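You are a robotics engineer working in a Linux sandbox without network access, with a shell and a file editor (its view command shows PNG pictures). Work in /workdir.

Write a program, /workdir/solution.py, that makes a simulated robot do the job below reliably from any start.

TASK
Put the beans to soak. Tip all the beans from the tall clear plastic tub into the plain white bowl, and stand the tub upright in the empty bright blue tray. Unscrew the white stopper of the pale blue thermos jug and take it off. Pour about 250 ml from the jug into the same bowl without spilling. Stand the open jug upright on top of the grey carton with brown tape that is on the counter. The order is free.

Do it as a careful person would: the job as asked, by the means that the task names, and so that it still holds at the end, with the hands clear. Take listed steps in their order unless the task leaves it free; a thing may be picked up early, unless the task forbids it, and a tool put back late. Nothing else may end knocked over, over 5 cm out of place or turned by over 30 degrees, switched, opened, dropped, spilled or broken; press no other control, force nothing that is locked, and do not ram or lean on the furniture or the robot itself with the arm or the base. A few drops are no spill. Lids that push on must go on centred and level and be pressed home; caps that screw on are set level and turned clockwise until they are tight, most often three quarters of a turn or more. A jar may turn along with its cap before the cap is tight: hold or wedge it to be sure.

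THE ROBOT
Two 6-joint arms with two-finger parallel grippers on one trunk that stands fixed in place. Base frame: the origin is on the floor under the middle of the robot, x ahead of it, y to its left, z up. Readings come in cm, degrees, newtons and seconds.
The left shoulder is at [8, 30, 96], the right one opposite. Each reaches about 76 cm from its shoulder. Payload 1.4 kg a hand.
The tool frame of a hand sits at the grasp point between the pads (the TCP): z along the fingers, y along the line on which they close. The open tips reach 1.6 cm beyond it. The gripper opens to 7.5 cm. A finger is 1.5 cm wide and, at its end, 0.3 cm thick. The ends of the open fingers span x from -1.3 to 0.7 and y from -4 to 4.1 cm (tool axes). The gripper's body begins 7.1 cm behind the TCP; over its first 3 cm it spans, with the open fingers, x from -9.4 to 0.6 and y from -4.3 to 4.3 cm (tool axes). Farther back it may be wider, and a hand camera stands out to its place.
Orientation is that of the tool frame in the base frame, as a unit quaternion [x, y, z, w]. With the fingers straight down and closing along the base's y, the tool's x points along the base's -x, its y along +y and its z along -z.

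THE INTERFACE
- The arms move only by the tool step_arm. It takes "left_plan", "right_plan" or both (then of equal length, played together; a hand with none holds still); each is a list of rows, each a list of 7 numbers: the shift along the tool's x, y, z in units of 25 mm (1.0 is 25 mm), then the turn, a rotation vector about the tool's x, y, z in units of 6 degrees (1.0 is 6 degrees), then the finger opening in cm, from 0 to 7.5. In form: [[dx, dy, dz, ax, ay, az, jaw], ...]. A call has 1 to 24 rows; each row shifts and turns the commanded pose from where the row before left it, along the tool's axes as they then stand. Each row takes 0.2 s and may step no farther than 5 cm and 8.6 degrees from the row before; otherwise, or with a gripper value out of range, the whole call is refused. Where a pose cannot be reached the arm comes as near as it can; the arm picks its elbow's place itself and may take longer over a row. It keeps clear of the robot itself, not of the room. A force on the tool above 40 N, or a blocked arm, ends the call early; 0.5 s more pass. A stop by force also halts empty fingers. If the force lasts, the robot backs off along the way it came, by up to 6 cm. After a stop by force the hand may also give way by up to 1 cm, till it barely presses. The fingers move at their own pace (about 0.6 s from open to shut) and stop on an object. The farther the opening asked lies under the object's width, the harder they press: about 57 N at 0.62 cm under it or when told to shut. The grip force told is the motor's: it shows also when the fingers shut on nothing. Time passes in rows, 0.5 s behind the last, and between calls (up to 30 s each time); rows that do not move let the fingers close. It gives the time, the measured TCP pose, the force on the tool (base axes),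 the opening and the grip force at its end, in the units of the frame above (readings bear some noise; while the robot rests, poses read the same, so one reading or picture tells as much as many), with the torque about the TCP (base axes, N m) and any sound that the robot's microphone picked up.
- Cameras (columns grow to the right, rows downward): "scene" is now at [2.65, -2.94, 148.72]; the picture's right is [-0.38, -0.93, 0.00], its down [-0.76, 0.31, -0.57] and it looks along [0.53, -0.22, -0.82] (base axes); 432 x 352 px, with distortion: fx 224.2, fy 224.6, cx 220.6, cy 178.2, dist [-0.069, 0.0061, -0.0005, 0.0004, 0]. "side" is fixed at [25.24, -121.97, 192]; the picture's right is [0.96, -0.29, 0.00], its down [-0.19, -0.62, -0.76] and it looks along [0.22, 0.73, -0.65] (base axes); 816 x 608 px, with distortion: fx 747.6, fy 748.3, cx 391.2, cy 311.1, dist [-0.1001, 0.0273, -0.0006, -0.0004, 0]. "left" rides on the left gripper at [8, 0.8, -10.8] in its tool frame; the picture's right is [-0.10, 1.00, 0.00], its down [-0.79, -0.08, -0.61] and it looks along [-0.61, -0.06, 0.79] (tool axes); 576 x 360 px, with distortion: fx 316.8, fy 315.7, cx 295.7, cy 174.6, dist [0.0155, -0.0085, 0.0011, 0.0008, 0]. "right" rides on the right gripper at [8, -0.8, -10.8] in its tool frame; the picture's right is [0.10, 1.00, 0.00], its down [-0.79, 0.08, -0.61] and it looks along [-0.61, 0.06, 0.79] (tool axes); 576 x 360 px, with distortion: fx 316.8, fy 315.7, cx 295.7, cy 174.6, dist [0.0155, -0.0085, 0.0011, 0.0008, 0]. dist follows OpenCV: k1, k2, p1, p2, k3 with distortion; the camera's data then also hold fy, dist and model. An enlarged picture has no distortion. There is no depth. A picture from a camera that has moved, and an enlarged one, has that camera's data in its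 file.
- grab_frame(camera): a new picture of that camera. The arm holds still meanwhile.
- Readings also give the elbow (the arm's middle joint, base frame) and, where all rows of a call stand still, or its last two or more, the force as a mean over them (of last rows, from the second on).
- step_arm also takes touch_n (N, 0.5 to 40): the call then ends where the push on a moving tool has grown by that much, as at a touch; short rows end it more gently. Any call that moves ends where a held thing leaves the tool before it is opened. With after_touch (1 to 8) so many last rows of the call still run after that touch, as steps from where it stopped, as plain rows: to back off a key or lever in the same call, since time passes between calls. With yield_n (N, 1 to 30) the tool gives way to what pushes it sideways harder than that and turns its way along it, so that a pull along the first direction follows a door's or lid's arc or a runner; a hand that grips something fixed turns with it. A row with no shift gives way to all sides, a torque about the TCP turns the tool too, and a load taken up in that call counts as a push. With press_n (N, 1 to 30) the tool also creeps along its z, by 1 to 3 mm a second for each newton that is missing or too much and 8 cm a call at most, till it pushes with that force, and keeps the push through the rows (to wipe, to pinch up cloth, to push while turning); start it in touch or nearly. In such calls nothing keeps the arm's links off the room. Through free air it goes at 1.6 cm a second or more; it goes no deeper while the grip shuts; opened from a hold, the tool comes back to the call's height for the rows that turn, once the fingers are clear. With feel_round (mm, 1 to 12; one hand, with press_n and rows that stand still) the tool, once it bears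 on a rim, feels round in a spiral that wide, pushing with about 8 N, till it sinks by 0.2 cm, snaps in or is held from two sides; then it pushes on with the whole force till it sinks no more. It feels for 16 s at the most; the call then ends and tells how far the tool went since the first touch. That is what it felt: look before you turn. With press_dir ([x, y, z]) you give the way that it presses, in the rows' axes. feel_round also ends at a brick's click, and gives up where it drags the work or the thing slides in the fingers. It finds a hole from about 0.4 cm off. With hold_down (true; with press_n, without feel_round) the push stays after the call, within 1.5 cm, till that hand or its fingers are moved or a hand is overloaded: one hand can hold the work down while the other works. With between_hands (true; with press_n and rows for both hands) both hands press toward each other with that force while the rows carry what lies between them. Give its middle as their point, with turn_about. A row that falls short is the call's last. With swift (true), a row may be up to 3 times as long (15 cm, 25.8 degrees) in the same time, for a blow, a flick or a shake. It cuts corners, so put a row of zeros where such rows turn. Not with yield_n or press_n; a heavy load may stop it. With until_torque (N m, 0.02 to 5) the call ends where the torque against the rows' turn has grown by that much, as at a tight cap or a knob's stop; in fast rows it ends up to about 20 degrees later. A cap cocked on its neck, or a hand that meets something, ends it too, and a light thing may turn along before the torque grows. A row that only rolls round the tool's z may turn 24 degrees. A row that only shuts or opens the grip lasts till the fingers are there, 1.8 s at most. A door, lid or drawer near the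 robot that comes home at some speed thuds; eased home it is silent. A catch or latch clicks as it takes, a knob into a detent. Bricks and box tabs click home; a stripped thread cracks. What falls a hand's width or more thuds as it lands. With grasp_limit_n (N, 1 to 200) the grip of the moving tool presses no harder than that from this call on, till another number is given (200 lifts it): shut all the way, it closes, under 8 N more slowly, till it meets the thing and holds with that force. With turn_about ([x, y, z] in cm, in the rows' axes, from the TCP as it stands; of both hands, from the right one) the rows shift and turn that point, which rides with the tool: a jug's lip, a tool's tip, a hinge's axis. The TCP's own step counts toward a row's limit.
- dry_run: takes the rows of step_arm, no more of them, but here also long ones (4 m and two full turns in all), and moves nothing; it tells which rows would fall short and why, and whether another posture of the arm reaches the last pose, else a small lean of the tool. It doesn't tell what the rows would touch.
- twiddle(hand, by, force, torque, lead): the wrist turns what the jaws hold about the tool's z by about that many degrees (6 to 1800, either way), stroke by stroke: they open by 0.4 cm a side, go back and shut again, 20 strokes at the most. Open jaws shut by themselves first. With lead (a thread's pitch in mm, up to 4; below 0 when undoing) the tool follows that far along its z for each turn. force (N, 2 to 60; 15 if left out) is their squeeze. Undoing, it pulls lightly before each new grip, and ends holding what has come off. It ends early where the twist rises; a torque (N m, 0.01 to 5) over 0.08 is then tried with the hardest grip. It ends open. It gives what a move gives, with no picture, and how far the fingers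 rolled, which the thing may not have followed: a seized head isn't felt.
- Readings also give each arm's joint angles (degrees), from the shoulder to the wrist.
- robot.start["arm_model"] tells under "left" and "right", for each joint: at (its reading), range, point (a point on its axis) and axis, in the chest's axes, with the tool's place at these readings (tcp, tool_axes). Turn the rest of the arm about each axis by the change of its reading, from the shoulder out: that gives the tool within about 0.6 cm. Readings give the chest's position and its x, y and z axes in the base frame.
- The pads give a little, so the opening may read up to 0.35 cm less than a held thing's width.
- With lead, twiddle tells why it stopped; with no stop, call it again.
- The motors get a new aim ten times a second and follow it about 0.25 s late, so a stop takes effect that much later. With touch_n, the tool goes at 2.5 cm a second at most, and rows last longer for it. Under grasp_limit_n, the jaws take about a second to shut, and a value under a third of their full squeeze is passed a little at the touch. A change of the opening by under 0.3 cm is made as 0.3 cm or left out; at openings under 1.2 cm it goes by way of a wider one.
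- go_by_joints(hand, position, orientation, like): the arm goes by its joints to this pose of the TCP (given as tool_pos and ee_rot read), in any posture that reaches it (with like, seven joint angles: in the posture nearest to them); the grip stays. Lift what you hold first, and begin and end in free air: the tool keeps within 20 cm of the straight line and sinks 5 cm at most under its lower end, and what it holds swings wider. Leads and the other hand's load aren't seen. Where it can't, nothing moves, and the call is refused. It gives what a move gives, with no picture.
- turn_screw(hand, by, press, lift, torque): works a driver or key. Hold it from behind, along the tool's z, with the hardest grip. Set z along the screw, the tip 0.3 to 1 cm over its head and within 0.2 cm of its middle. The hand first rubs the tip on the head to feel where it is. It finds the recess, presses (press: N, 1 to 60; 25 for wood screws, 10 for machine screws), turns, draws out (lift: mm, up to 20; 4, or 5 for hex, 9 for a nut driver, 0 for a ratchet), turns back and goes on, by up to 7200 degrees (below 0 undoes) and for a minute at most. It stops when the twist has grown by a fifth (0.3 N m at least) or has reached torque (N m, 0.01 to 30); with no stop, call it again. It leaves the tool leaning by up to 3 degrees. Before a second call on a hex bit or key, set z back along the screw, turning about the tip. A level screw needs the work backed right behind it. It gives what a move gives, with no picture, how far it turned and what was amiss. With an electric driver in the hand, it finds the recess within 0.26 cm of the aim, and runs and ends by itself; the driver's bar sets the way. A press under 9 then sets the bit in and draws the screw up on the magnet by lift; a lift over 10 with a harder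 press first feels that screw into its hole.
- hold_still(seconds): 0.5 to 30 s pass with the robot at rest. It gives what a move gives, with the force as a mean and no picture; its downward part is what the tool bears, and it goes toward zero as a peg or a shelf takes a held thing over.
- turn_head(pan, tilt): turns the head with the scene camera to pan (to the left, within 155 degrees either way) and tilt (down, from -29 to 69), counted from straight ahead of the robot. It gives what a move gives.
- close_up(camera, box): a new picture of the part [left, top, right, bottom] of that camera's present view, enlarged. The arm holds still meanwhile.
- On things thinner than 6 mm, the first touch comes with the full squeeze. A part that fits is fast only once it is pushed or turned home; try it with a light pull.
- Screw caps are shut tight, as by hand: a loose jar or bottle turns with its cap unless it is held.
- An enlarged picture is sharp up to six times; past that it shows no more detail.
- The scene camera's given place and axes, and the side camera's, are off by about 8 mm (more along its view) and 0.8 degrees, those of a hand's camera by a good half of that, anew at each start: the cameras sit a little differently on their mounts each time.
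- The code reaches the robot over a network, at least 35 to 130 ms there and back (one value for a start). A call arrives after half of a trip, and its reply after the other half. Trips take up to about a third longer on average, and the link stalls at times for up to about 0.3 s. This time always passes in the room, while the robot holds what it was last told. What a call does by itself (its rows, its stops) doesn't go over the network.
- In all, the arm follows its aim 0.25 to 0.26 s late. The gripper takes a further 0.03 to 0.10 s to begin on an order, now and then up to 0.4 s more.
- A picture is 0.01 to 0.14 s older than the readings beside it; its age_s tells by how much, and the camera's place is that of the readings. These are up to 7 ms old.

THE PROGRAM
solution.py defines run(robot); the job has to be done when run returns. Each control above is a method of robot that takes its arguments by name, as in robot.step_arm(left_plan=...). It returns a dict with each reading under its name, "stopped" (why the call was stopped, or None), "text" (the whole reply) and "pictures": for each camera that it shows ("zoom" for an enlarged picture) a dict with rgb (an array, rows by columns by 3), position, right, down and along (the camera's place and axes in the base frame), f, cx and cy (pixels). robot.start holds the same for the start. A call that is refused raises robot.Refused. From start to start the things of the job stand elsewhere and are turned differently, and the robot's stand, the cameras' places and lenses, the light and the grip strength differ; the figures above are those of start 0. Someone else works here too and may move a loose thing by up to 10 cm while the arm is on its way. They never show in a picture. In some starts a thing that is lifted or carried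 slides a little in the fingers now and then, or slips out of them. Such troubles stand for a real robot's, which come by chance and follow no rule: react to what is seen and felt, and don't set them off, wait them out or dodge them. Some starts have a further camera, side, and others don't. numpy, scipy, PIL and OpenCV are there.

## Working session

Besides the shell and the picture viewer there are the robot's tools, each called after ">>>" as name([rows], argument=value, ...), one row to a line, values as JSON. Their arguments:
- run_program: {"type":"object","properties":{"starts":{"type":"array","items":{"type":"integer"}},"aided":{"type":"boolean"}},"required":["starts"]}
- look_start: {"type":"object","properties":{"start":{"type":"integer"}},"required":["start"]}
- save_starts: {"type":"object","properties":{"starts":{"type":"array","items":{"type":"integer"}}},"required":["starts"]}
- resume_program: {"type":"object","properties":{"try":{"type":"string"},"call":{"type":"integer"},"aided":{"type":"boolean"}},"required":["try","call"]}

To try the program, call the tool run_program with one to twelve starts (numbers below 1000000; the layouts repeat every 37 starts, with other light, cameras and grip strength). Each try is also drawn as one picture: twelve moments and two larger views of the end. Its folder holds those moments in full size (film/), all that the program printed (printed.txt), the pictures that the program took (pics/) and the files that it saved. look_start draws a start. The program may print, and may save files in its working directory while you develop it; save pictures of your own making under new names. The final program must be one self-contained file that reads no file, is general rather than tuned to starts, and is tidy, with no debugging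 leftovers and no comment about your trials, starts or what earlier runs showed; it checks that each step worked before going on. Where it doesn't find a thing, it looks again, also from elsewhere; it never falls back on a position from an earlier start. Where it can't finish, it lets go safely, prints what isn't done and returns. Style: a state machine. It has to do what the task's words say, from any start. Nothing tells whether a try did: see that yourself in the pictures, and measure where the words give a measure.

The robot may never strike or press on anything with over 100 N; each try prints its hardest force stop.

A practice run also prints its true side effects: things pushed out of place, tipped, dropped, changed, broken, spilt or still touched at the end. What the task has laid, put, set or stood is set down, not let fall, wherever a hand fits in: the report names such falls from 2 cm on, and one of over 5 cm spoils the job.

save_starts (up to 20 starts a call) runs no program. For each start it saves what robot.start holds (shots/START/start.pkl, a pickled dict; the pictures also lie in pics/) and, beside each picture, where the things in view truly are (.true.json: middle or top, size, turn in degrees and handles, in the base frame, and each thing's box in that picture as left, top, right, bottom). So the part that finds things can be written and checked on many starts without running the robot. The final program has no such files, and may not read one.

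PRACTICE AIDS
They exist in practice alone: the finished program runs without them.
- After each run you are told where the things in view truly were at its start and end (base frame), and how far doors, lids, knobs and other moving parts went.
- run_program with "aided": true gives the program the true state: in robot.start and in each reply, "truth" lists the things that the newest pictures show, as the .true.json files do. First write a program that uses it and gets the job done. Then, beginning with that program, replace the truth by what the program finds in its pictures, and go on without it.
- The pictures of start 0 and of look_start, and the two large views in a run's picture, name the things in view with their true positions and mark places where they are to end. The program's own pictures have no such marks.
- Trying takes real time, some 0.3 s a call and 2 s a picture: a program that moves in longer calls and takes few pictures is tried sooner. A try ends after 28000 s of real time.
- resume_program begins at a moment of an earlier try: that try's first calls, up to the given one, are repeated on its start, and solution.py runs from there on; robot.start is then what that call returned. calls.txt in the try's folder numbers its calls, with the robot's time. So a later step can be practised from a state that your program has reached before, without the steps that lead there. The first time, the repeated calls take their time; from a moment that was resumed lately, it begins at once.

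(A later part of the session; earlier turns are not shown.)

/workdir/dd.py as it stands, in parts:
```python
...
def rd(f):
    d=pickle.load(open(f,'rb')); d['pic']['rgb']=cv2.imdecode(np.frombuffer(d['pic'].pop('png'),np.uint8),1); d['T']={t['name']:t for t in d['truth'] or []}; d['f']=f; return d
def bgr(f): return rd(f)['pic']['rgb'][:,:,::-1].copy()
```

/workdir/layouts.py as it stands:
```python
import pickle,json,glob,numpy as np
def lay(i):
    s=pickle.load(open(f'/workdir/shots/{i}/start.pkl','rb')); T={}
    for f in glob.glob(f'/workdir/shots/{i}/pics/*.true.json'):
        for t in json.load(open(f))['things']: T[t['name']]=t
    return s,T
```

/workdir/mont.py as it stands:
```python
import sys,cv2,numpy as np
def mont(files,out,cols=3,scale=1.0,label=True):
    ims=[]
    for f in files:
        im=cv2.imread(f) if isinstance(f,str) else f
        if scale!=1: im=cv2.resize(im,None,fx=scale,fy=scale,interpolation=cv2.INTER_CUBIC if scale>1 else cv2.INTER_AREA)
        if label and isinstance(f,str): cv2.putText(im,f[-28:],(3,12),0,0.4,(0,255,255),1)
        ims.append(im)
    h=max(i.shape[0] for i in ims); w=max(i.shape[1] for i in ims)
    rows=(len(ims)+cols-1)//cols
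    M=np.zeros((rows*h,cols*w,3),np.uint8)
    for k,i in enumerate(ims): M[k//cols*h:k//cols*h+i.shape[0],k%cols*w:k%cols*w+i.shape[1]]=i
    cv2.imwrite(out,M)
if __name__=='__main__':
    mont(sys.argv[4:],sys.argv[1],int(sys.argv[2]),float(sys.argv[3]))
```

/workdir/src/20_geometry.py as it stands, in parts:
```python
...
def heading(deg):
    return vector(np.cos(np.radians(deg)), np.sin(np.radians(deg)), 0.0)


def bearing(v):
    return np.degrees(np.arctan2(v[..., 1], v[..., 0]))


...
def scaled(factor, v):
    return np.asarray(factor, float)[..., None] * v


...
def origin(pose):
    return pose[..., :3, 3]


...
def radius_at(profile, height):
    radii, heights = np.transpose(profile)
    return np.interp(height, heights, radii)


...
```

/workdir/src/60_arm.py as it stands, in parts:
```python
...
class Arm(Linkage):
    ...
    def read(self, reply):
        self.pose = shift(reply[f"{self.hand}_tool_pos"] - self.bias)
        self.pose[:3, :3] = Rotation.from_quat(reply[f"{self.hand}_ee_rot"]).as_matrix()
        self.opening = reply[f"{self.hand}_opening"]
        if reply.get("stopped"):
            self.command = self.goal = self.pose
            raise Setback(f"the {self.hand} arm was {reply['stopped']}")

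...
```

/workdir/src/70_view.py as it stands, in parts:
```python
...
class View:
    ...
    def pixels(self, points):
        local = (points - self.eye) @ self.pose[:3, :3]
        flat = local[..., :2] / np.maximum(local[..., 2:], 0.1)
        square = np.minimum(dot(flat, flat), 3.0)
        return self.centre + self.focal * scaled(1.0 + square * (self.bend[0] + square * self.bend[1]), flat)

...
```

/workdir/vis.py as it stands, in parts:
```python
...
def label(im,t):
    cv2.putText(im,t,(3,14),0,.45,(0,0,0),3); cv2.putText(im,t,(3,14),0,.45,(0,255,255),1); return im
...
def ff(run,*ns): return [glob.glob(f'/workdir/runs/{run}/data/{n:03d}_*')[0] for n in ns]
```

```bash
cd /workdir && cat src/80_job.py src/95_truth.py src/96_aided.py; cat vis.py lg.py
```

```text
# ---------------------------------------------------------------- the job

PLACES = vector(*grid(np.arange(COUNTER_EDGE + 2.0, 101.0, 1.5), np.arange(-90.0, 75.0, 1.5), [COUNTER]))
GRIPS = {"knob": (3.0, 4.2), "handle": (1.2, 2.2), "tub": (5.2, 7.3)}      # openings that tell of a good grip


class Job:
    """The state machine. Each state does one step, checks it, and returns the next state."""

    def __init__(self, robot):
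        self.arms = Arm(robot, "left"), Arm(robot, "right")
        self.holder = self.turner = self.tipper = None
        self.eyes = Eyes(robot)
        self.things = {}

    # ------------------------------------------------------------ shared moves

    def solids(self, arm, *skip):
        """What the arm has to keep clear of: the things but those named, and the other arm."""
        found = [s for name, thing in self.things.items() if name not in skip for s in solids_of(name, thing)]
        for other in self.arms:
            if other is not arm and not other.parked:
                found += other.as_solids(other.pose, other.opening)
        return found

    def park(self, arm):
        if not arm.parked:
            arm.trim = np.zeros(6)
            arm.travel(arm.home, self.solids(arm))

    def locate(self, name):
        """Find a thing anew round the place where it was."""
        near = PLACES[length(PLACES - self.things[name].at) < 15.0]
        self.things[name] = self.eyes.standing(name, self.eyes.search(name, near))
        return self.things[name]

    def steer(self, arm, part, thing, reach):
        """Correct the arm by where its own camera sees the part."""
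        seen = self.eyes.sight(arm, PARTS[part], thing.pose, reach)
        arm.correct(placed(thing.pose, PARTS[part].middle) - placed(seen, PARTS[part].middle))

    def watch(self, arm, name):
        """Correct the arm and its load by where the head camera sees that load."""
        seen, surplus = self.eyes.inspect(name, arm.held, (3.5, 3.5, 3.5, 9.0, 9.0, 9.0))
        if surplus < 0:
            raise Setback(f"the {name} is not seen in the hand")
        grip = origin(arm.pose)
        turned = shift(grip) @ twist(rotvec(seen @ inverse(arm.held))) @ shift(-grip) @ arm.held
        arm.load.pose = inverse(arm.pose) @ turned
        arm.correct(placed(seen, LOOKS[name].middle) - placed(turned, LOOKS[name].middle))

    def close_in(self, arm, part, thing, grasp, stops=((5.0, 4.5), (0.0, 2.0))):
        """Bring the open hand to the grasp, steering by its own camera at each stop on the way."""
        for back, reach in stops:
            arm.settle(0.4, 2)
            self.steer(arm, part, thing, reach)
            arm.glide(backed(grasp, back), 1.2)
        for _ in range(2):
            arm.settle()
            self.steer(arm, part, thing, 1.5)
            if length(origin(arm.pose) - origin(grasp)) < 0.5:
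                return
            arm.hop(grasp)

    def reach_for(self, arm, part, thing, grasp, jaw):
        arm.jaw = jaw
        arm.travel(backed(grasp, STAND_OFF, 1.5), self.solids(arm))
        self.close_in(arm, part, thing, grasp)

    def grip(self, arm, part, squeeze=200):
        arm.set_jaw(0.0, squeeze)
        self.check_grip(arm, part)

    def check_grip(self, arm, part):
        if not GRIPS[part][0] < arm.opening < GRIPS[part][1]:
            raise Setback(f"the {arm.hand} hand has no good grip on the {part}")

    # ------------------------------------------------------------ states

    def unfold(self):
        for arm in self.arms:
            self.eyes.calibrate(arm)
            arm.unfold()
        return self.survey

    def survey(self):
        poses = {name: self.eyes.search(name, PLACES) for name in LOOKS}
        correction = self.eyes.level(origin(np.stack(list(poses.values()))))
        self.things = {name: self.eyes.standing(name, correction @ pose) for name, pose in poses.items()}
        self.eyes.chart(self.things)
        costs = []
        for arm in self.arms:
            load = jug_load(np.eye(4), handle_grasp(arm, np.eye(4)), JUG_WEIGHT + 1.0)
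            solids = self.solids(arm, "jug")
            costs.append(pour_options(arm, load, self.things["bowl"], solids, self.eyes.wide.eye)[1].min()
                         + carton_options(arm, replace(load, weight=10.5), self.things["carton"], solids)[1].min())
        self.holder, self.turner = self.arms[::1 if costs[0] < costs[1] + 0.3 else -1]
        return self.turn_jug

    def turn_jug(self):
        """Carry the jug by its knob until one hand can take its handle and the other its stopper."""
        arm, jug, solids = self.holder, self.things["jug"], self.solids(self.holder, "jug")
        if hold_cost(arm, self.turner, jug.at[None], np.array([jug.yaw]), solids)[0] < 1.2:
            return self.hold_jug
        grasp, path = plan_jug_move(arm, self.turner, jug, solids, self.eyes.bare)
        self.reach_for(arm, "knob", jug, grasp, KNOB_JAW)
        self.grip(arm, "knob")
        arm.relax()
        arm.lift(jug_load(jug.pose, arm.pose, 10.0), 2.5)
        tools = arm.load.tool_at(path)
        for tool in tools[1:]:
            arm.glide(shift(2.5 * Z) @ tool, 3.0, 6.0)
        self.check_grip(arm, "knob")
        arm.land(tools[-1])
        self.things["jug"] = Thing(origin(path[-1]), bearing(path[-1][:3, 0]))
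        arm.release(WIDE_JAW)
        arm.glide(backed(arm.goal, 5.0, 3.0))
        self.park(arm)
        self.locate("jug")
        return self.turn_jug

    def hold_jug(self):
        arm, jug = self.holder, self.things["jug"]
        self.reach_for(arm, "handle", jug, handle_grasp(arm, jug.pose), HANDLE_JAW)
        self.grip(arm, "handle")
        arm.relax(3)
        return self.unscrew

    def unscrew(self):
        """Turn the stopper stroke by stroke, pulling on it, until it comes up."""
        arm, jug = self.turner, self.things["jug"]
        pitch, first, last = plan_strokes(arm, jug.at, self.solids(arm, "jug") + solids_of("jug", jug)[3:])
        start, drift = (first + last) / 2, np.zeros(3)
        self.reach_for(arm, "knob", jug, knob_grasp(jug.at, start, pitch), WIDE_JAW)
        for _ in range(round(1100.0 / (last - first))):
            self.grip(arm, "knob")
            arm.relax()
            gripped, t = arm.pose, fractions(math.ceil((last - start) / 6.0))
            turning = shift(jug.at + scaled(t, drift + 2.5 * Z)) @ spin(Z, t * (last - start)) @ shift(-jug.at)
            arm.follow(turning @ gripped)
            if origin(arm.pose)[2] > origin(gripped)[2] + 1.3:
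                arm.glide(shift(1.5 * Z) @ turning[-3] @ gripped, 0.5)
            self.check_grip(arm, "knob")
            if origin(arm.pose)[2] > origin(gripped)[2] + 2.6:
                stopper = shift(jug.at + (KNOB_TOP - STOPPER_HEIGHT) * Z)
                arm.load = Load(inverse(gripped) @ stopper, STOPPER_POINTS)
                return self.stow_stopper
            drift += (origin(arm.pose) - origin(arm.goal)) * (1.0, 1.0, 0.0)
            start = first
            arm.relax(2)
            arm.release(WIDE_JAW)
            arm.glide(backed(knob_grasp(jug.at, last, pitch), 3.0, 1.5))
            arm.follow(backed(knob_grasp(jug.at, last + fractions(12) * (first - last), pitch), 3.0, 1.5))
            arm.glide(backed(knob_grasp(jug.at, first, pitch), 3.0, 0.3))
            self.close_in(arm, "knob", jug, knob_grasp(jug.at, first, pitch), [(0.0, 2.0)])
        raise Setback("the stopper does not come loose")

    def stow_stopper(self):
        arm = self.turner
        arm.glide(shift(2.5 * Z) @ arm.goal, 0.8)
        self.eyes.looks["jug"] = OPEN_JUG
        self.check_grip(arm, "knob")
        goal = plan_stopper_place(arm, arm.load, self.solids(arm), self.eyes.bare)
        arm.travel(backed(goal, 0.0, 5.0), self.solids(arm))
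        self.check_grip(arm, "knob")
        arm.land(goal)
        self.things["stopper"] = Thing(origin(arm.held) * (1, 1, 0) + COUNTER * Z)
        arm.release(WIDE_JAW)
        arm.glide(backed(arm.goal, 4.0, 4.0))
        self.park(arm)
        return self.pour_water

    def pour_water(self):
        arm, bowl = self.holder, self.locate("bowl")
        arm.lift(jug_load(self.things.pop("jug").pose, arm.pose, 10.0), 3.0)
        self.watch(arm, "jug")
        paths, costs = pour_options(arm, arm.load, bowl, self.solids(arm), self.eyes.wide.eye)
        vessel = paths[cheapest(costs, "the jug does not reach the bowl")] @ arm.load.pose
        arm.travel(arm.load.tool_at(vessel[0]), self.solids(arm))
        arm.settle(0.5, 2)
        pour_experiment(self, arm, vessel)
        return self.place_jug

    def place_jug(self):
        arm, carton = self.holder, self.things["carton"]
        tools, costs = carton_options(arm, arm.load, carton, self.solids(arm))
        goal = tools[cheapest(costs, "the jug does not reach the carton")] @ arm.load.pose
        arm.travel(arm.load.tool_at(shift(5.0 * Z) @ goal), self.solids(arm))
        for _ in range(2):
            arm.settle(0.5, 2)
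            self.watch(arm, "jug")
            arm.glide(arm.load.tool_at(shift(3.5 * Z) @ goal), 3.0, 6.0)
        arm.land(arm.load.tool_at(goal))
        self.things["jug"] = Thing(origin(goal), bearing(arm.held[:3, 0]))
        arm.release(HANDLE_JAW)
        arm.glide(backed(arm.goal, STAND_OFF), 1.0)
        self.park(arm)
        self.eyes.inspect("jug", goal, (3.0, 3.0, 2.0, 3.0, 3.0, 10.0))
        return self.take_tub

    def take_tub(self):
        tub, bowl, tray = (self.locate(name) for name in ("tub", "bowl", "tray"))
        solids = self.solids(None, "tub")
        uses = [lambda arm, load: tipping_options(arm, load, bowl, solids),
                lambda arm, load: tray_options(arm, load, tray, solids)]
        arm, grasp = plan_tub_grasp(self.arms, tub, uses, solids)
        self.tipper = arm
        self.reach_for(arm, "tub", tub, grasp, WIDE_JAW)
        self.grip(arm, "tub", 20)
        arm.relax()
        arm.load = tub_load(shift(self.things.pop("tub").at) @ spin(Z, yaw_of(arm.pose)), arm.pose)
        arm.glide(backed(arm.goal, 0.0, 5.0), 1.0)
        self.check_grip(arm, "tub")
        return self.tip_beans

    def tip_beans(self):
        arm = self.tipper
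        paths, costs = tipping_options(arm, arm.load, self.things["bowl"], self.solids(arm))
        path = paths[cheapest(costs, "the tub does not reach the bowl")]
        arm.travel(path[0], self.solids(arm))
        arm.settle(0.4, 2)
        tip_experiment(self, arm, path)
        arm.load.weight = 0.3
        arm.follow(blend(path[:0:-1], path[-2::-1], fractions(2)).reshape(-1, 4, 4))
        return self.place_tub

    def place_tub(self):
        arm = self.tipper
        paths, costs = tray_options(arm, arm.load, self.things["tray"], self.solids(arm))
        path = paths[cheapest(costs, "the tub does not reach the tray")]
        arm.travel(path[0], self.solids(arm))
        arm.settle(0.4, 2)
        self.eyes.inspect("tub", arm.held, (3.5, 3.5, 3.5, 9.0, 9.0, 9.0))
        arm.glide(path[1])
        arm.land(path[2])
        self.things["tub"] = Thing(origin(arm.held))
        arm.release(WIDE_JAW)
        arm.glide(backed(arm.goal, 6.0, 3.0), 1.0)
        self.park(arm)
        self.eyes.inspect("tub", self.things["tub"].pose, (3.5, 3.5, 3.5, 9.0, 9.0, 9.0))
        return None

    def run(self):
        state = self.unfold
        while state:
            state = state()


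def run(robot):
    Job(robot).run()
def things_from(T):
    out = {}
    foot = lambda t: np.array([*t.get('centre', t.get('top'))[:2], COUNTER])
    for name, key in (('bean tub', 'tub'), ('noodle bowl', 'bowl'), ('spare straw carton', 'carton'), ('blue tray', 'tray')):
        if name in T: out[key] = Thing(foot(T[name]), T[name].get('yaw', 0.0))
    if 'thermos jug' in T:
        j = T['thermos jug']; out['jug'] = Thing(foot(j) - 3.0 * heading(j['yaw']), wrap(j['yaw'] + 180.0))
        out['jug'].at[2] = j['centre'][2] - 12.1
    return out


import pickle, traceback, time, os
np.set_printoptions(precision=1, suppress=True, linewidth=220)
LOG = open('log.txt', 'w', buffering=1)
def say(*a): print(*a, file=LOG)
JOB = []; LAST = {}
def tr(r): return {t['name']: t for t in r.get('truth') or []}
TRUE = {'jug': 'thermos jug', 'knob': 'thermos jug', 'handle': 'thermos jug', 'tub': 'bean tub', 'bowl': 'noodle bowl', 'tray': 'blue tray', 'carton': 'spare straw carton'}
def brief(*names):
    return ' '.join(f"{n.split()[-1]} {t.get('centre', t.get('top'))} y{t.get('yaw', 0):.0f} t{t.get('tilt', 0)}" for n, t in LAST['T'].items() if n in names)
def keep(tag, **extra):
    keep.n = getattr(keep, 'n', 0) + 1
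    os.makedirs('data', exist_ok=True)
    r = LAST['pic']; cam, pic = next(iter(r['pictures'].items())); pic = dict(pic); rgb = pic.pop('rgb')
    pic['png'] = cv2.imencode('.png', rgb)[1].tobytes()
    job = JOB[0]
    pickle.dump(dict(tag=tag, pic=pic, truth=r.get('truth'), mount=job.eyes.mounts[LAST['cam']], t=LAST.get('t'),
                     arms={a.hand: dict(pose=a.pose, bias=a.bias, opening=a.opening, load=a.load.pose, weight=a.load.weight) for a in job.arms},
                     things={n: (t.at, t.yaw) for n, t in job.things.items()}, **extra), open(f'data/{keep.n:03d}_{tag}.pkl', 'wb'))
    return keep.n
class Spy:
    def __init__(self, robot): self.robot = robot; self.start = robot.start; self.Refused = robot.Refused; self.n = 0
    def __getattr__(self, name):
        f = getattr(self.robot, name)
        def call(**kw):
            r = f(**kw); self.n += 1; LAST['n'] = self.n
            if 't' in r: LAST['t'] = r['t']
            if name in ('grab_frame', 'close_up'): LAST.update(pic=r, cam=kw['camera'], T=tr(r))
            notes = [(k, r[k]) for k in r if 'reach' in k or 'sound' in k or 'heard' in k or 'clear' in k or 'micro' in k]
            if notes: say('     NOTE', self.n, name, notes, r.get('left_joint angles'), r.get('right_joint angles'))
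            return r
        return call
DEPTH = [0]
def logged(name):
    f = getattr(Arm, name)
    def g(self, *a, **k):
        DEPTH[0] += 1
        try: return f(self, *a, **k)
        finally:
            DEPTH[0] -= 1
            if not DEPTH[0]:
                say(f" [{LAST.get('n')} {LAST.get('t', 0):.0f}] {self.hand[0]} {name} at {origin(self.pose)} err {origin(self.pose) - origin(self.goal)} {np.round(rotvec(self.pose @ inverse(self.goal)))} W {self.load.weight:.1f} op {self.opening}")
    setattr(Arm, name, g)
for _n in ('hop', 'follow', 'glide', 'travel', 'settle', 'relax', 'set_jaw', 'lift', 'land', 'unfold'): logged(_n)
_fit = View.fit
def fit(self, *a, **k):
    out = _fit(self, *a, **k); LAST['fit'] = out; return out
View.fit = fit
def tilt_of(p): return np.degrees(np.arccos(np.clip(p[2, 2], -1, 1)))
_inspect = Eyes.inspect
def inspect(self, name, pose, spread, turned=True):
    out = _inspect(self, name, pose, spread, turned); p, m = LAST['fit']
    th = things_from(LAST['T']).get(name)
    n = keep('zoom_' + name, guess=pose, seen=p, match=m)
    say(f'   #{n} inspect {name} m{m:.2f} {origin(p)} y{bearing(p[:3, 0]):.0f} t{tilt_of(p):.1f} guess {origin(p) - origin(pose)} t{tilt_of(pose):.1f} true', f'{th.at} y{th.yaw:.0f} t{LAST["T"][TRUE[name]].get("tilt")}' if th else '')
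    return out
Eyes.inspect = inspect
_standing = Eyes.standing
def standing(self, name, pose, floor=COUNTER):
    out = _standing(self, name, pose, floor); say('   standing', name, out.at, round(out.yaw)); return out
Eyes.standing = standing
_sight = Eyes.sight
def sight(self, arm, part, pose, reach):
    name = [k for k, v in PARTS.items() if v is part][0]
    try: return _sight(self, arm, part, pose, reach)
    finally:
        p, m = LAST['fit']; n = keep(f'{arm.hand}_{name}', guess=pose, seen=p, match=m)
        R = spin(Z, -yaw_of(arm.pose))[:3, :3]
        say(f'   #{n} sight {name} m{m:.2f} off {R @ (placed(p, part.middle) - placed(pose, part.middle))} rot {np.round(R @ rotvec(p @ inverse(pose)))} bias {arm.bias}', brief(TRUE[name], 'thermos stopper'))
Eyes.sight = sight
_glance = Eyes.glance
def glance(self):
    _glance(self); keep('wide')
Eyes.glance = glance
def water(job, arm):
    job.eyes.close_up(job.things['bowl'].at + 5 * Z, 11.0)
    say('   #%d water' % keep('water'), 'tilt read %.1f' % tilt_of(arm.held), brief('thermos jug', 'bean tub'))
def pour_experiment(job, arm, vessel):
    def at(th):
        k = min(int((th - 60) // 5), len(vessel) - 2); return arm.load.tool_at(blend(vessel[k], vessel[k + 1], np.array([(th - 60) / 5 - k]))[0])
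    job.watch(arm, 'jug')
    for th in [60, 68, 76, 82, 85, 88, 91, 94, 97, 100, 103, 106, 109, 112, 115]:
        arm.hop(at(th))
        if th == 76: job.watch(arm, 'jug'); arm.hop(at(th))
        if th > 80:
            water(job, arm); arm.robot.hold_still(seconds=3.0); water(job, arm); arm.robot.hold_still(seconds=5.0); water(job, arm)
            say('    q', arm.solve(arm.pose), arm.solve(arm.command))
    for t in np.arange(109, 59.9, -7): arm.hop(at(t))
    water(job, arm)
def tip_experiment(job, arm, path):
    job.eyes.inspect('tub', arm.held, (3.5, 3.5, 3.5, 9.0, 9.0, 9.0))
    for a, b in zip(path, path[1:]):
        arm.follow(blend(a, b, fractions(5)))
        job.eyes.take(arm.hand); keep(arm.hand + '_held'); water(job, arm)
    arm.follow([arm.goal] * 8)
    job.eyes.take(arm.hand); keep(arm.hand + '_held'); water(job, arm)
def run(robot):
    job = Job(Spy(robot)); JOB.append(job); state = job.unfold
    try:
        while state:
            say('==', state.__name__, LAST.get('n')); state = state()
    except Exception:
        say(traceback.format_exc()); print(traceback.format_exc()[-300:])
import glob,pickle,cv2,numpy as np,time
np.set_printoptions(precision=2,suppress=True,linewidth=200)
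src=''.join(open(f).read() for n in (10,20,30,40,50,70,72,74,95) for f in glob.glob(f'/workdir/src/{n}_*.py'))
exec(compile(src,'all','exec'))
from dd import rd
from mont import mont
from layouts import lay
def draw(view,items,s=1,dots=False):
    im=cv2.resize(np.clip(view.rgb,0,255).astype(np.uint8)[:,:,::-1],None,fx=s,fy=s,interpolation=cv2.INTER_CUBIC).copy()
    for pose,model,col in items:
        o=model(carried(inverse(pose),view.eye[None])[0]) if callable(model) else model
        a,b=[(view.pixels(carried(pose,o[:,k]))+.5)*s-.5 for k in (0,1)]
        for p,q in zip(a,b):
            p,q=p+(q-p)*.25,p+(q-p)*.75
            if abs(p).max()<5000: cv2.line(im,tuple(np.round(p*16).astype(int)),tuple(np.round(q*16).astype(int)),col,1,cv2.LINE_AA,4)
    return im
def label(im,t):
    cv2.putText(im,t,(3,14),0,.45,(0,0,0),3); cv2.putText(im,t,(3,14),0,.45,(0,255,255),1); return im
def vw(f):
    d=rd(f); v=View(d['pic'],d['mount']); h=d['tag'].split('_')[0]
    if h in d['arms']: v.eye-=d['arms'][h]['bias']
    return d,v
def ff(run,*ns): return [glob.glob(f'/workdir/runs/{run}/data/{n:03d}_*')[0] for n in ns]
import sys,re,glob
# lg.py run [state..] [-g pattern] : compact log of these states
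a=sys.argv[1:]; pat=None
if '-g' in a: k=a.index('-g'); pat=a[k+1]; a=a[:k]+a[k+2:]
for run in sorted(glob.glob(f'/workdir/runs/{a[0]}')):
  want=a[1:]; on=not want; print('#####',run[14:])
  for l in open(f'{run}/log.txt'):
    if l.startswith('=='): on=(not want) or l.split()[1] in want
    if on and (not l.startswith('  File') and not l.startswith('    ') and not l.startswith('Traceback') or 'NOTE' in l) and (not pat or re.search(pat,l)):
        l=re.sub(r'(?<!m)(?<![\d])(\d+\.\d)\d+',r'\1',l); l=re.sub(r'\s+',' ',l).replace('[ ','[').replace(' ]',']'); l=re.sub(r'(\d)\.(?=[ \]])',r'\1',l); l=re.sub(r'-0(?=[ \]])','0',l)
        if l.strip(): print(l.strip()[:220])
```

```bash
cd /workdir && ls runs | tail -12 && ls runs/019_start4 runs/019_start4/data | tr '\n' ' ' && cat t_water.py mont.py dd.py && nproc
```

```text
016_start0
016_start1
016_start14
017_start1
017_start2
017_start4
018_start1
018_start2
018_start4
019_start1
019_start4
019_start5
runs/019_start4: calls.txt data film film.png log.txt pics printed.txt solution.py  runs/019_start4/data: 001_wide.pkl 002_zoom_jug.pkl 003_zoom_jug.pkl 004_zoom_jug.pkl 005_wide.pkl 006_zoom_bowl.pkl 007_zoom_bowl.pkl 008_zoom_bowl.pkl 009_wide.pkl 010_zoom_tray.pkl 011_zoom_tray.pkl 012_zoom_tray.pkl 013_wide.pkl 014_zoom_carton.pkl 015_zoom_carton.pkl 016_zoom_carton.pkl 017_wide.pkl 018_zoom_tub.pkl 019_zoom_tub.pkl 020_zoom_tub.pkl 021_wide.pkl 022_left_handle.pkl 023_left_handle.pkl 024_left_handle.pkl 025_right_knob.pkl 026_right_knob.pkl 027_right_knob.pkl 028_right_knob.pkl 029_right_knob.pkl 030_right_knob.pkl 031_right_knob.pkl 032_right_knob.pkl 033_right_knob.pkl 034_right_knob.pkl 035_right_knob.pkl 036_right_knob.pkl 037_right_knob.pkl 038_right_knob.pkl 039_right_knob.pkl 040_wide.pkl 041_zoom_bowl.pkl 042_zoom_bowl.pkl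 043_zoom_bowl.pkl 044_zoom_jug.pkl 045_zoom_jug.pkl 046_zoom_jug.pkl 047_water.pkl 048_water.pkl 049_water.pkl 050_water.pkl 051_water.pkl 052_water.pkl 053_water.pkl 054_water.pkl 055_water.pkl 056_water.pkl 057_water.pkl 058_water.pkl 059_water.pkl 060_water.pkl 061_water.pkl 062_water.pkl 063_water.pkl 064_water.pkl 065_water.pkl 066_water.pkl 067_water.pkl 068_water.pkl 069_water.pkl 070_water.pkl 071_water.pkl 072_water.pkl 073_water.pkl 074_water.pkl 075_water.pkl 076_water.pkl 077_water.pkl 078_water.pkl 079_water.pkl 080_water.pkl 081_water.pkl 082_water.pkl 083_water.pkl 084_zoom_jug.pkl 085_zoom_jug.pkl 086_zoom_jug.pkl 087_wide.pkl 088_zoom_tub.pkl 089_zoom_tub.pkl 090_wide.pkl 091_zoom_bowl.pkl 092_zoom_bowl.pkl 093_zoom_bowl.pkl 094_wide.pkl 095_zoom_tray.pkl 096_zoom_tray.pkl 097_zoom_tray.pkl 098_right_tub.pkl 099_right_tub.pkl 100_right_tub.pkl 101_zoom_tub.pkl 102_right_held.pkl 103_water.pkl 104_right_held.pkl 105_water.pkl 106_right_held.pkl 107_water.pkl 108_right_held.pkl 109_water.pkl 110_right_held.pkl 111_water.pkl 112_right_held.pkl 113_water.pkl 114_right_held.pkl 115_water.pkl 116_right_held.pkl 117_water.pkl 118_right_held.pkl 119_water.pkl 120_right_held.pkl 121_water.pkl 122_right_held.pkl 123_water.pkl 124_zoom_tub.pkl 125_zoom_tub.pkl from vis import *
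import sys
for run in sys.argv[1:]:
  fs=sorted(glob.glob(f'runs/{run}/data/*water*'))
  d,v=vw(fs[0]); P0=shift(d['things']['bowl'][0])
  P,m=v.fit(bowl_outline,P0,(1,1,0,0,0,0),8.5*Z); print(run,m,origin(P)-origin(P0))
  for f in fs[:37]:
    d,v=vw(f)
    if 'beans' in d['tag']: continue
    hs=np.arange(0,8,.05); rs=np.arange(2.5,9.2,.05)
    S=np.array([v.match(P@shift(scaled(hs,Z)),hoop(r,0,.3),1.0) for r in rs])
    S[:,hs>7.3]=0
    i,j=np.unravel_index(np.argmax(S),S.shape); o=f'{rs[i]:.2f} {hs[j]:.2f} m{S[i,j]:.2f}'
    S[abs(rs-rs[i])<.5]=0; i,j=np.unravel_index(np.argmax(S),S.shape)
    print(f[-13:-10],'t%s'%d['T'].get('thermos jug',{}).get('tilt'),o,f'| {rs[i]:.2f} {hs[j]:.2f} m{S[i,j]:.2f}',end='\n' if int(f[-13:-10])%3==1 else '    ')
import sys,cv2,numpy as np
def mont(files,out,cols=3,scale=1.0,label=True):
    ims=[]
    for f in files:
        im=cv2.imread(f) if isinstance(f,str) else f
        if scale!=1: im=cv2.resize(im,None,fx=scale,fy=scale,interpolation=cv2.INTER_CUBIC if scale>1 else cv2.INTER_AREA)
        if label and isinstance(f,str): cv2.putText(im,f[-28:],(3,12),0,0.4,(0,255,255),1)
        ims.append(im)
    h=max(i.shape[0] for i in ims); w=max(i.shape[1] for i in ims)
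    rows=(len(ims)+cols-1)//cols
    M=np.zeros((rows*h,cols*w,3),np.uint8)
    for k,i in enumerate(ims): M[k//cols*h:k//cols*h+i.shape[0],k%cols*w:k%cols*w+i.shape[1]]=i
    cv2.imwrite(out,M)
if __name__=='__main__':
    mont(sys.argv[4:],sys.argv[1],int(sys.argv[2]),float(sys.argv[3]))
import pickle,glob,cv2,numpy as np
def rd(f):
    d=pickle.load(open(f,'rb')); d['pic']['rgb']=cv2.imdecode(np.frombuffer(d['pic'].pop('png'),np.uint8),1); d['T']={t['name']:t for t in d['truth'] or []}; d['f']=f; return d
def bgr(f): return rd(f)['pic']['rgb'][:,:,::-1].copy()
2
```

```bash
cd /workdir && python -c "
from vis import *
from dd import bgr
fs=ff('019_start4',102,108,112,114,116,122)
a=[cv2.resize(bgr(f),(384,240),interpolation=cv2.INTER_AREA) for f in fs]
fs=ff('019_start4',103,109,113,115,117,123)
b=[cv2.resize(bgr(f),(384,384),interpolation=cv2.INTER_AREA)[60:330] for f in fs]
print(bgr(fs[0]).shape)
mont(a[:3]+b[:3]+a[3:]+b[3:],'pics/m.png',3)
"; cat runs/019_start4/printed.txt | head -30
```

```text
(349, 432, 3)
```

View /workdir/pics/m.png

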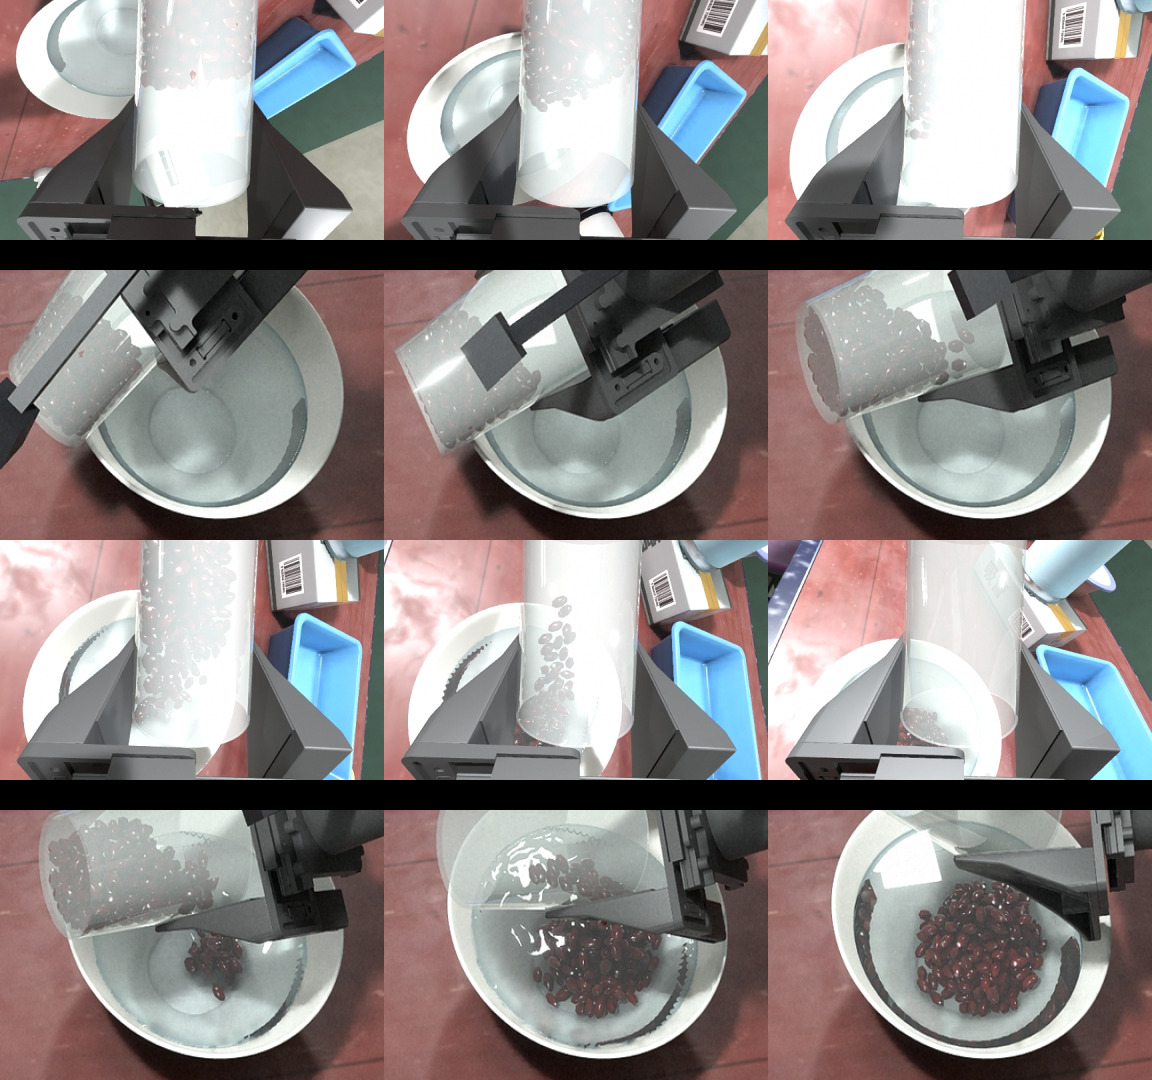

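```bash
cd /workdir && python -c "
from vis import *
from dd import bgr
fs=ff('019_start4',49,55,58,59,61,62)+ff('019_start1',*[int(sorted(glob.glob('runs/019_start1/data/*water*'))[k].split('/')[-1][:3]) for k in (2,11,14,15,17,18)])
b=[label(bgr(f),f[-25:]+' '+str(rd(f)['T'].get('thermos jug',{}).get('tilt'))) for f in fs]
mont(b,'pics/m.png',3,0.9)
"; python t_water.py 019_start4 019_start1
```

```text
019_start4 0.8554253450827166 [-0.03  0.02  0.  ]
047 t82 3.20 1.25 m0.66 | 2.65 0.00 m0.30    048 t82 3.20 1.25 m0.64 | 3.85 0.00 m0.28    049 t82 3.20 1.25 m0.69 | 3.85 0.00 m0.29
050 t85 3.20 1.25 m0.66 | 3.85 0.00 m0.29    051 t85 3.20 1.25 m0.65 | 2.65 0.00 m0.30    052 t85 3.20 1.25 m0.65 | 2.65 0.00 m0.29
053 t88 3.05 1.00 m0.60 | 3.85 0.00 m0.27    054 t88 3.20 1.25 m0.61 | 2.65 0.05 m0.35    055 t88 3.20 1.25 m0.62 | 2.65 0.05 m0.37
056 t92 3.00 1.00 m0.53 | 8.80 7.25 m0.23    057 t92 4.35 2.45 m0.70 | 3.20 1.70 m0.52    058 t92 4.70 2.95 m0.53 | 3.20 1.70 m0.41
059 t95 4.85 2.95 m0.54 | 2.95 1.70 m0.51    060 t95 5.65 3.95 m0.59 | 3.15 2.15 m0.45    061 t95 5.90 4.10 m0.51 | 3.15 2.15 m0.45
062 t98 5.95 4.25 m0.57 | 3.05 2.10 m0.40    063 t98 6.40 4.85 m0.56 | 3.10 2.10 m0.45    064 t98 6.55 4.90 m0.62 | 3.05 2.00 m0.38
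065 t101 6.60 4.95 m0.57 | 3.20 2.25 m0.50    066 t101 6.90 5.45 m0.63 | 3.25 2.50 m0.46    067 t101 7.00 5.60 m0.59 | 3.15 2.30 m0.34
068 t104 7.05 5.65 m0.60 | 3.20 2.40 m0.46    069 t104 7.20 5.80 m0.63 | 3.15 2.40 m0.36    070 t104 7.25 5.85 m0.51 | 3.15 2.40 m0.41
071 t107 7.25 5.85 m0.60 | 3.05 2.45 m0.51    072 t107 7.30 5.90 m0.58 | 3.20 2.35 m0.45    073 t107 7.40 6.10 m0.80 | 3.10 2.55 m0.58
074 t110 7.60 6.30 m0.82 | 3.20 2.70 m0.53    075 t110 7.65 6.40 m0.83 | 3.05 2.65 m0.58    076 t110 7.65 6.40 m0.83 | 3.05 2.65 m0.58
077 t113 7.65 6.40 m0.73 | 3.15 2.55 m0.56    078 t113 7.70 6.45 m0.69 | 3.15 2.55 m0.59    079 t113 7.50 6.25 m0.71 | 3.15 2.55 m0.56
080 t113 7.50 6.30 m0.66 | 3.05 2.70 m0.63    081 t113 3.05 2.70 m0.66 | 7.70 6.45 m0.64    082 t113 7.55 6.30 m0.66 | 3.05 2.70 m0.65
083 t60 7.55 6.35 m0.90 | 3.20 2.90 m0.64    019_start1 0.7746111140122524 [-0.01 -0.    0.  ]
047 t82 3.05 0.90 m0.72 | 3.60 0.25 m0.37    048 t82 3.05 0.90 m0.71 | 3.60 0.25 m0.37    049 t82 3.05 0.90 m0.71 | 3.60 0.25 m0.38
050 t85 3.05 0.90 m0.73 | 3.60 0.20 m0.39    051 t85 3.05 0.90 m0.73 | 3.60 0.20 m0.39    052 t85 3.05 0.90 m0.75 | 3.60 0.20 m0.39
053 t88 3.05 0.90 m0.74 | 3.60 0.20 m0.36    054 t88 3.05 0.90 m0.74 | 3.60 0.20 m0.36    055 t88 3.05 0.90 m0.72 | 3.60 0.20 m0.36
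056 t92 3.00 0.85 m0.67 | 3.60 0.20 m0.33    057 t91 3.25 1.00 m0.46 | 3.80 1.50 m0.46    058 t91 3.00 1.20 m0.60 | 3.95 1.75 m0.56
059 t95 4.10 2.00 m0.52 | 3.05 1.30 m0.47    060 t95 5.10 3.25 m0.75 | 3.10 1.95 m0.42    061 t95 5.45 3.65 m0.61 | 3.15 1.85 m0.36
062 t98 5.50 3.65 m0.63 | 3.15 2.05 m0.44    063 t98 6.00 4.35 m0.62 | 3.15 2.05 m0.34    064 t98 6.20 4.55 m0.63 | 3.10 2.05 m0.42
065 t101 6.25 4.70 m0.62 | 3.20 2.05 m0.41    066 t101 6.60 5.00 m0.63 | 3.15 2.20 m0.41    067 t101 6.65 5.20 m0.63 | 3.10 2.30 m0.46
068 t105 6.80 5.05 m0.62 | 3.05 2.20 m0.44    069 t105 6.95 5.30 m0.53 | 3.20 2.30 m0.47    070 t105 7.00 5.45 m0.65 | 3.25 2.60 m0.61
071 t107 7.05 5.40 m0.62 | 3.20 2.55 m0.46    072 t107 7.10 5.55 m0.67 | 3.10 2.45 m0.48    073 t107 7.15 5.70 m0.77 | 3.05 2.45 m0.62
074 t110 7.30 5.95 m0.66 | 3.10 2.45 m0.50    075 t110 7.35 6.00 m0.66 | 3.05 2.50 m0.63    076 t110 7.40 6.05 m0.67 | 3.05 2.55 m0.62
077 t114 3.05 2.55 m0.65 | 7.40 6.05 m0.61    078 t113 3.05 2.55 m0.67 | 7.45 6.10 m0.61    079 t113 3.05 2.55 m0.67 | 7.30 5.90 m0.67
080 t116 3.05 2.55 m0.56 | 7.45 6.10 m0.53    081 t116 3.05 2.60 m0.66 | 7.45 6.15 m0.52    082 t116 3.05 2.55 m0.66 | 7.30 5.95 m0.57
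083 t58 7.30 6.00 m0.84 | 3.20 2.80 m0.67    
```

View /workdir/pics/m.png

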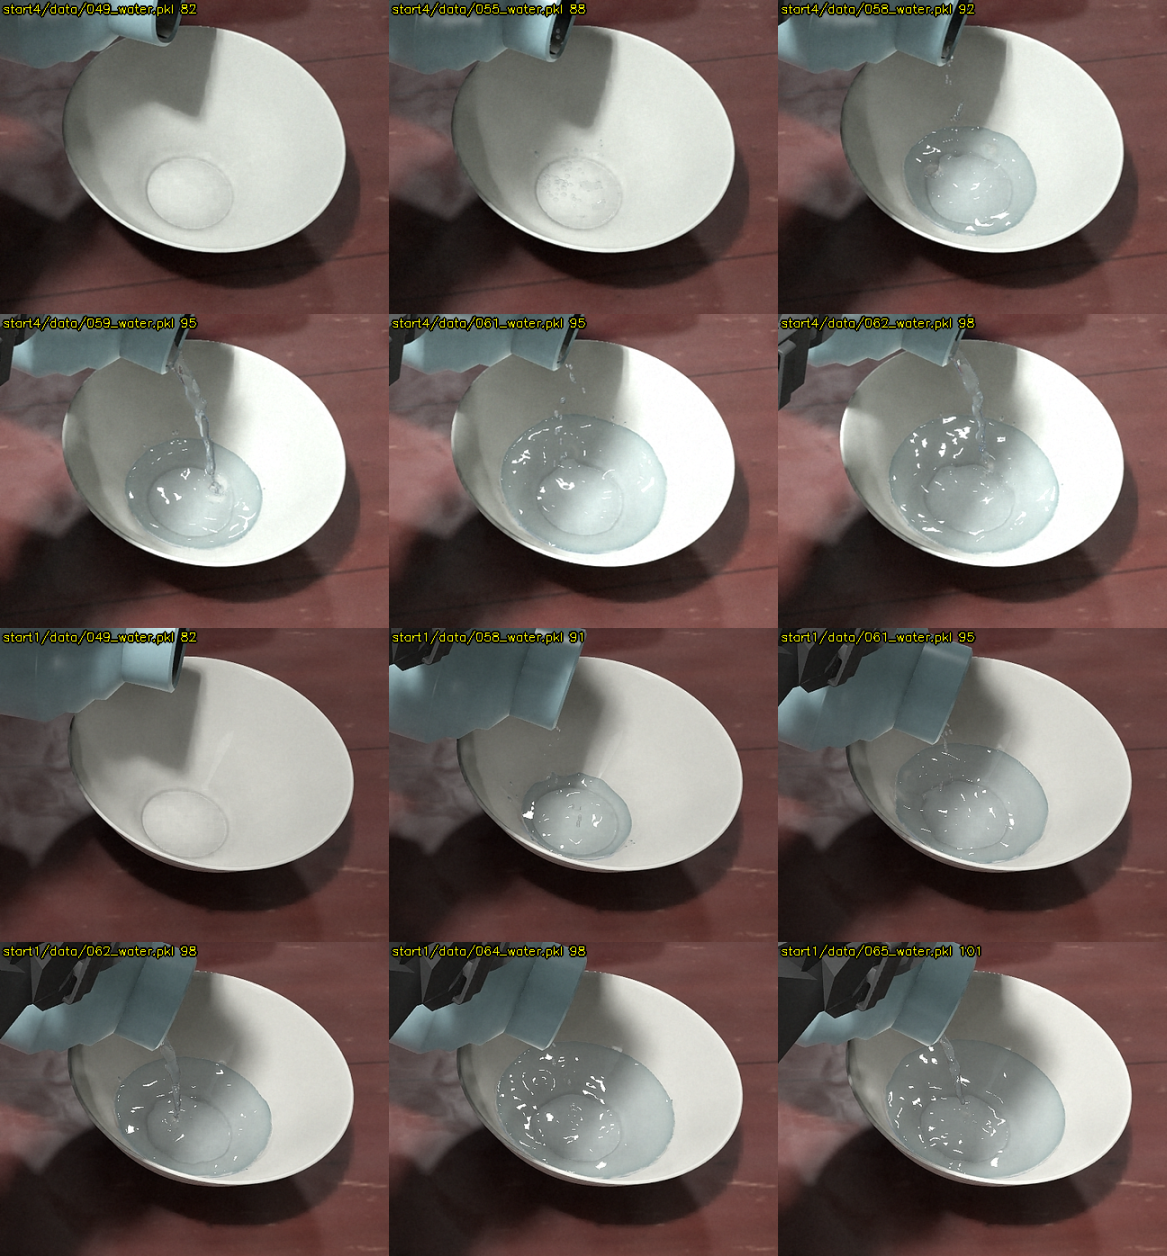

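```bash
cd /workdir && cat > t_gauge.py <<'EOF'
from vis import *
import sys
INS=[(3.1,1.0),(4.3,2.25),(6.25,4.6),(7.6,6.35),(9.15,8.5)]
def prof(v,P,dr=0.0):
    hs=np.arange(1.0,8.0,0.04)
    far=bearing(origin(P)-v.eye)+np.arange(-115,116,3.0)
    pts=origin(P)+scaled(radius_at(INS,hs)[:,None]+dr,heading(far))+scaled(hs[:,None],Z)
    t=v.read(np.log(cv2.GaussianBlur(v.rgb,(0,0),0.8)+10),v.pixels(pts))
    d=t[8:]-t[:-8]
    dark=np.clip(d[...,0]/0.1,-1,1).mean(-1); blue=np.clip((d[...,0]-d[...,2])/0.04,-1,1).mean(-1)
    return hs[4:-4],dark,blue
def vol(h):
    hs=np.linspace(1.0,h,50); return np.pi*np.mean(radius_at(INS,hs)**2)*(h-1)
import matplotlib; matplotlib.use('Agg'); import matplotlib.pyplot as plt
EOF
python -c "import matplotlib" ; ls runs/*/data/*water* | cut -d/ -f2 | uniq -c
```

```text
      4 017_start2
     31 018_start1
     42 018_start4
     37 019_start1
     48 019_start4Traceback (most recent call last):
  File "<string>", line 1, in <module>
    import matplotlib
ModuleNotFoundError: No module named 'matplotlib'
```

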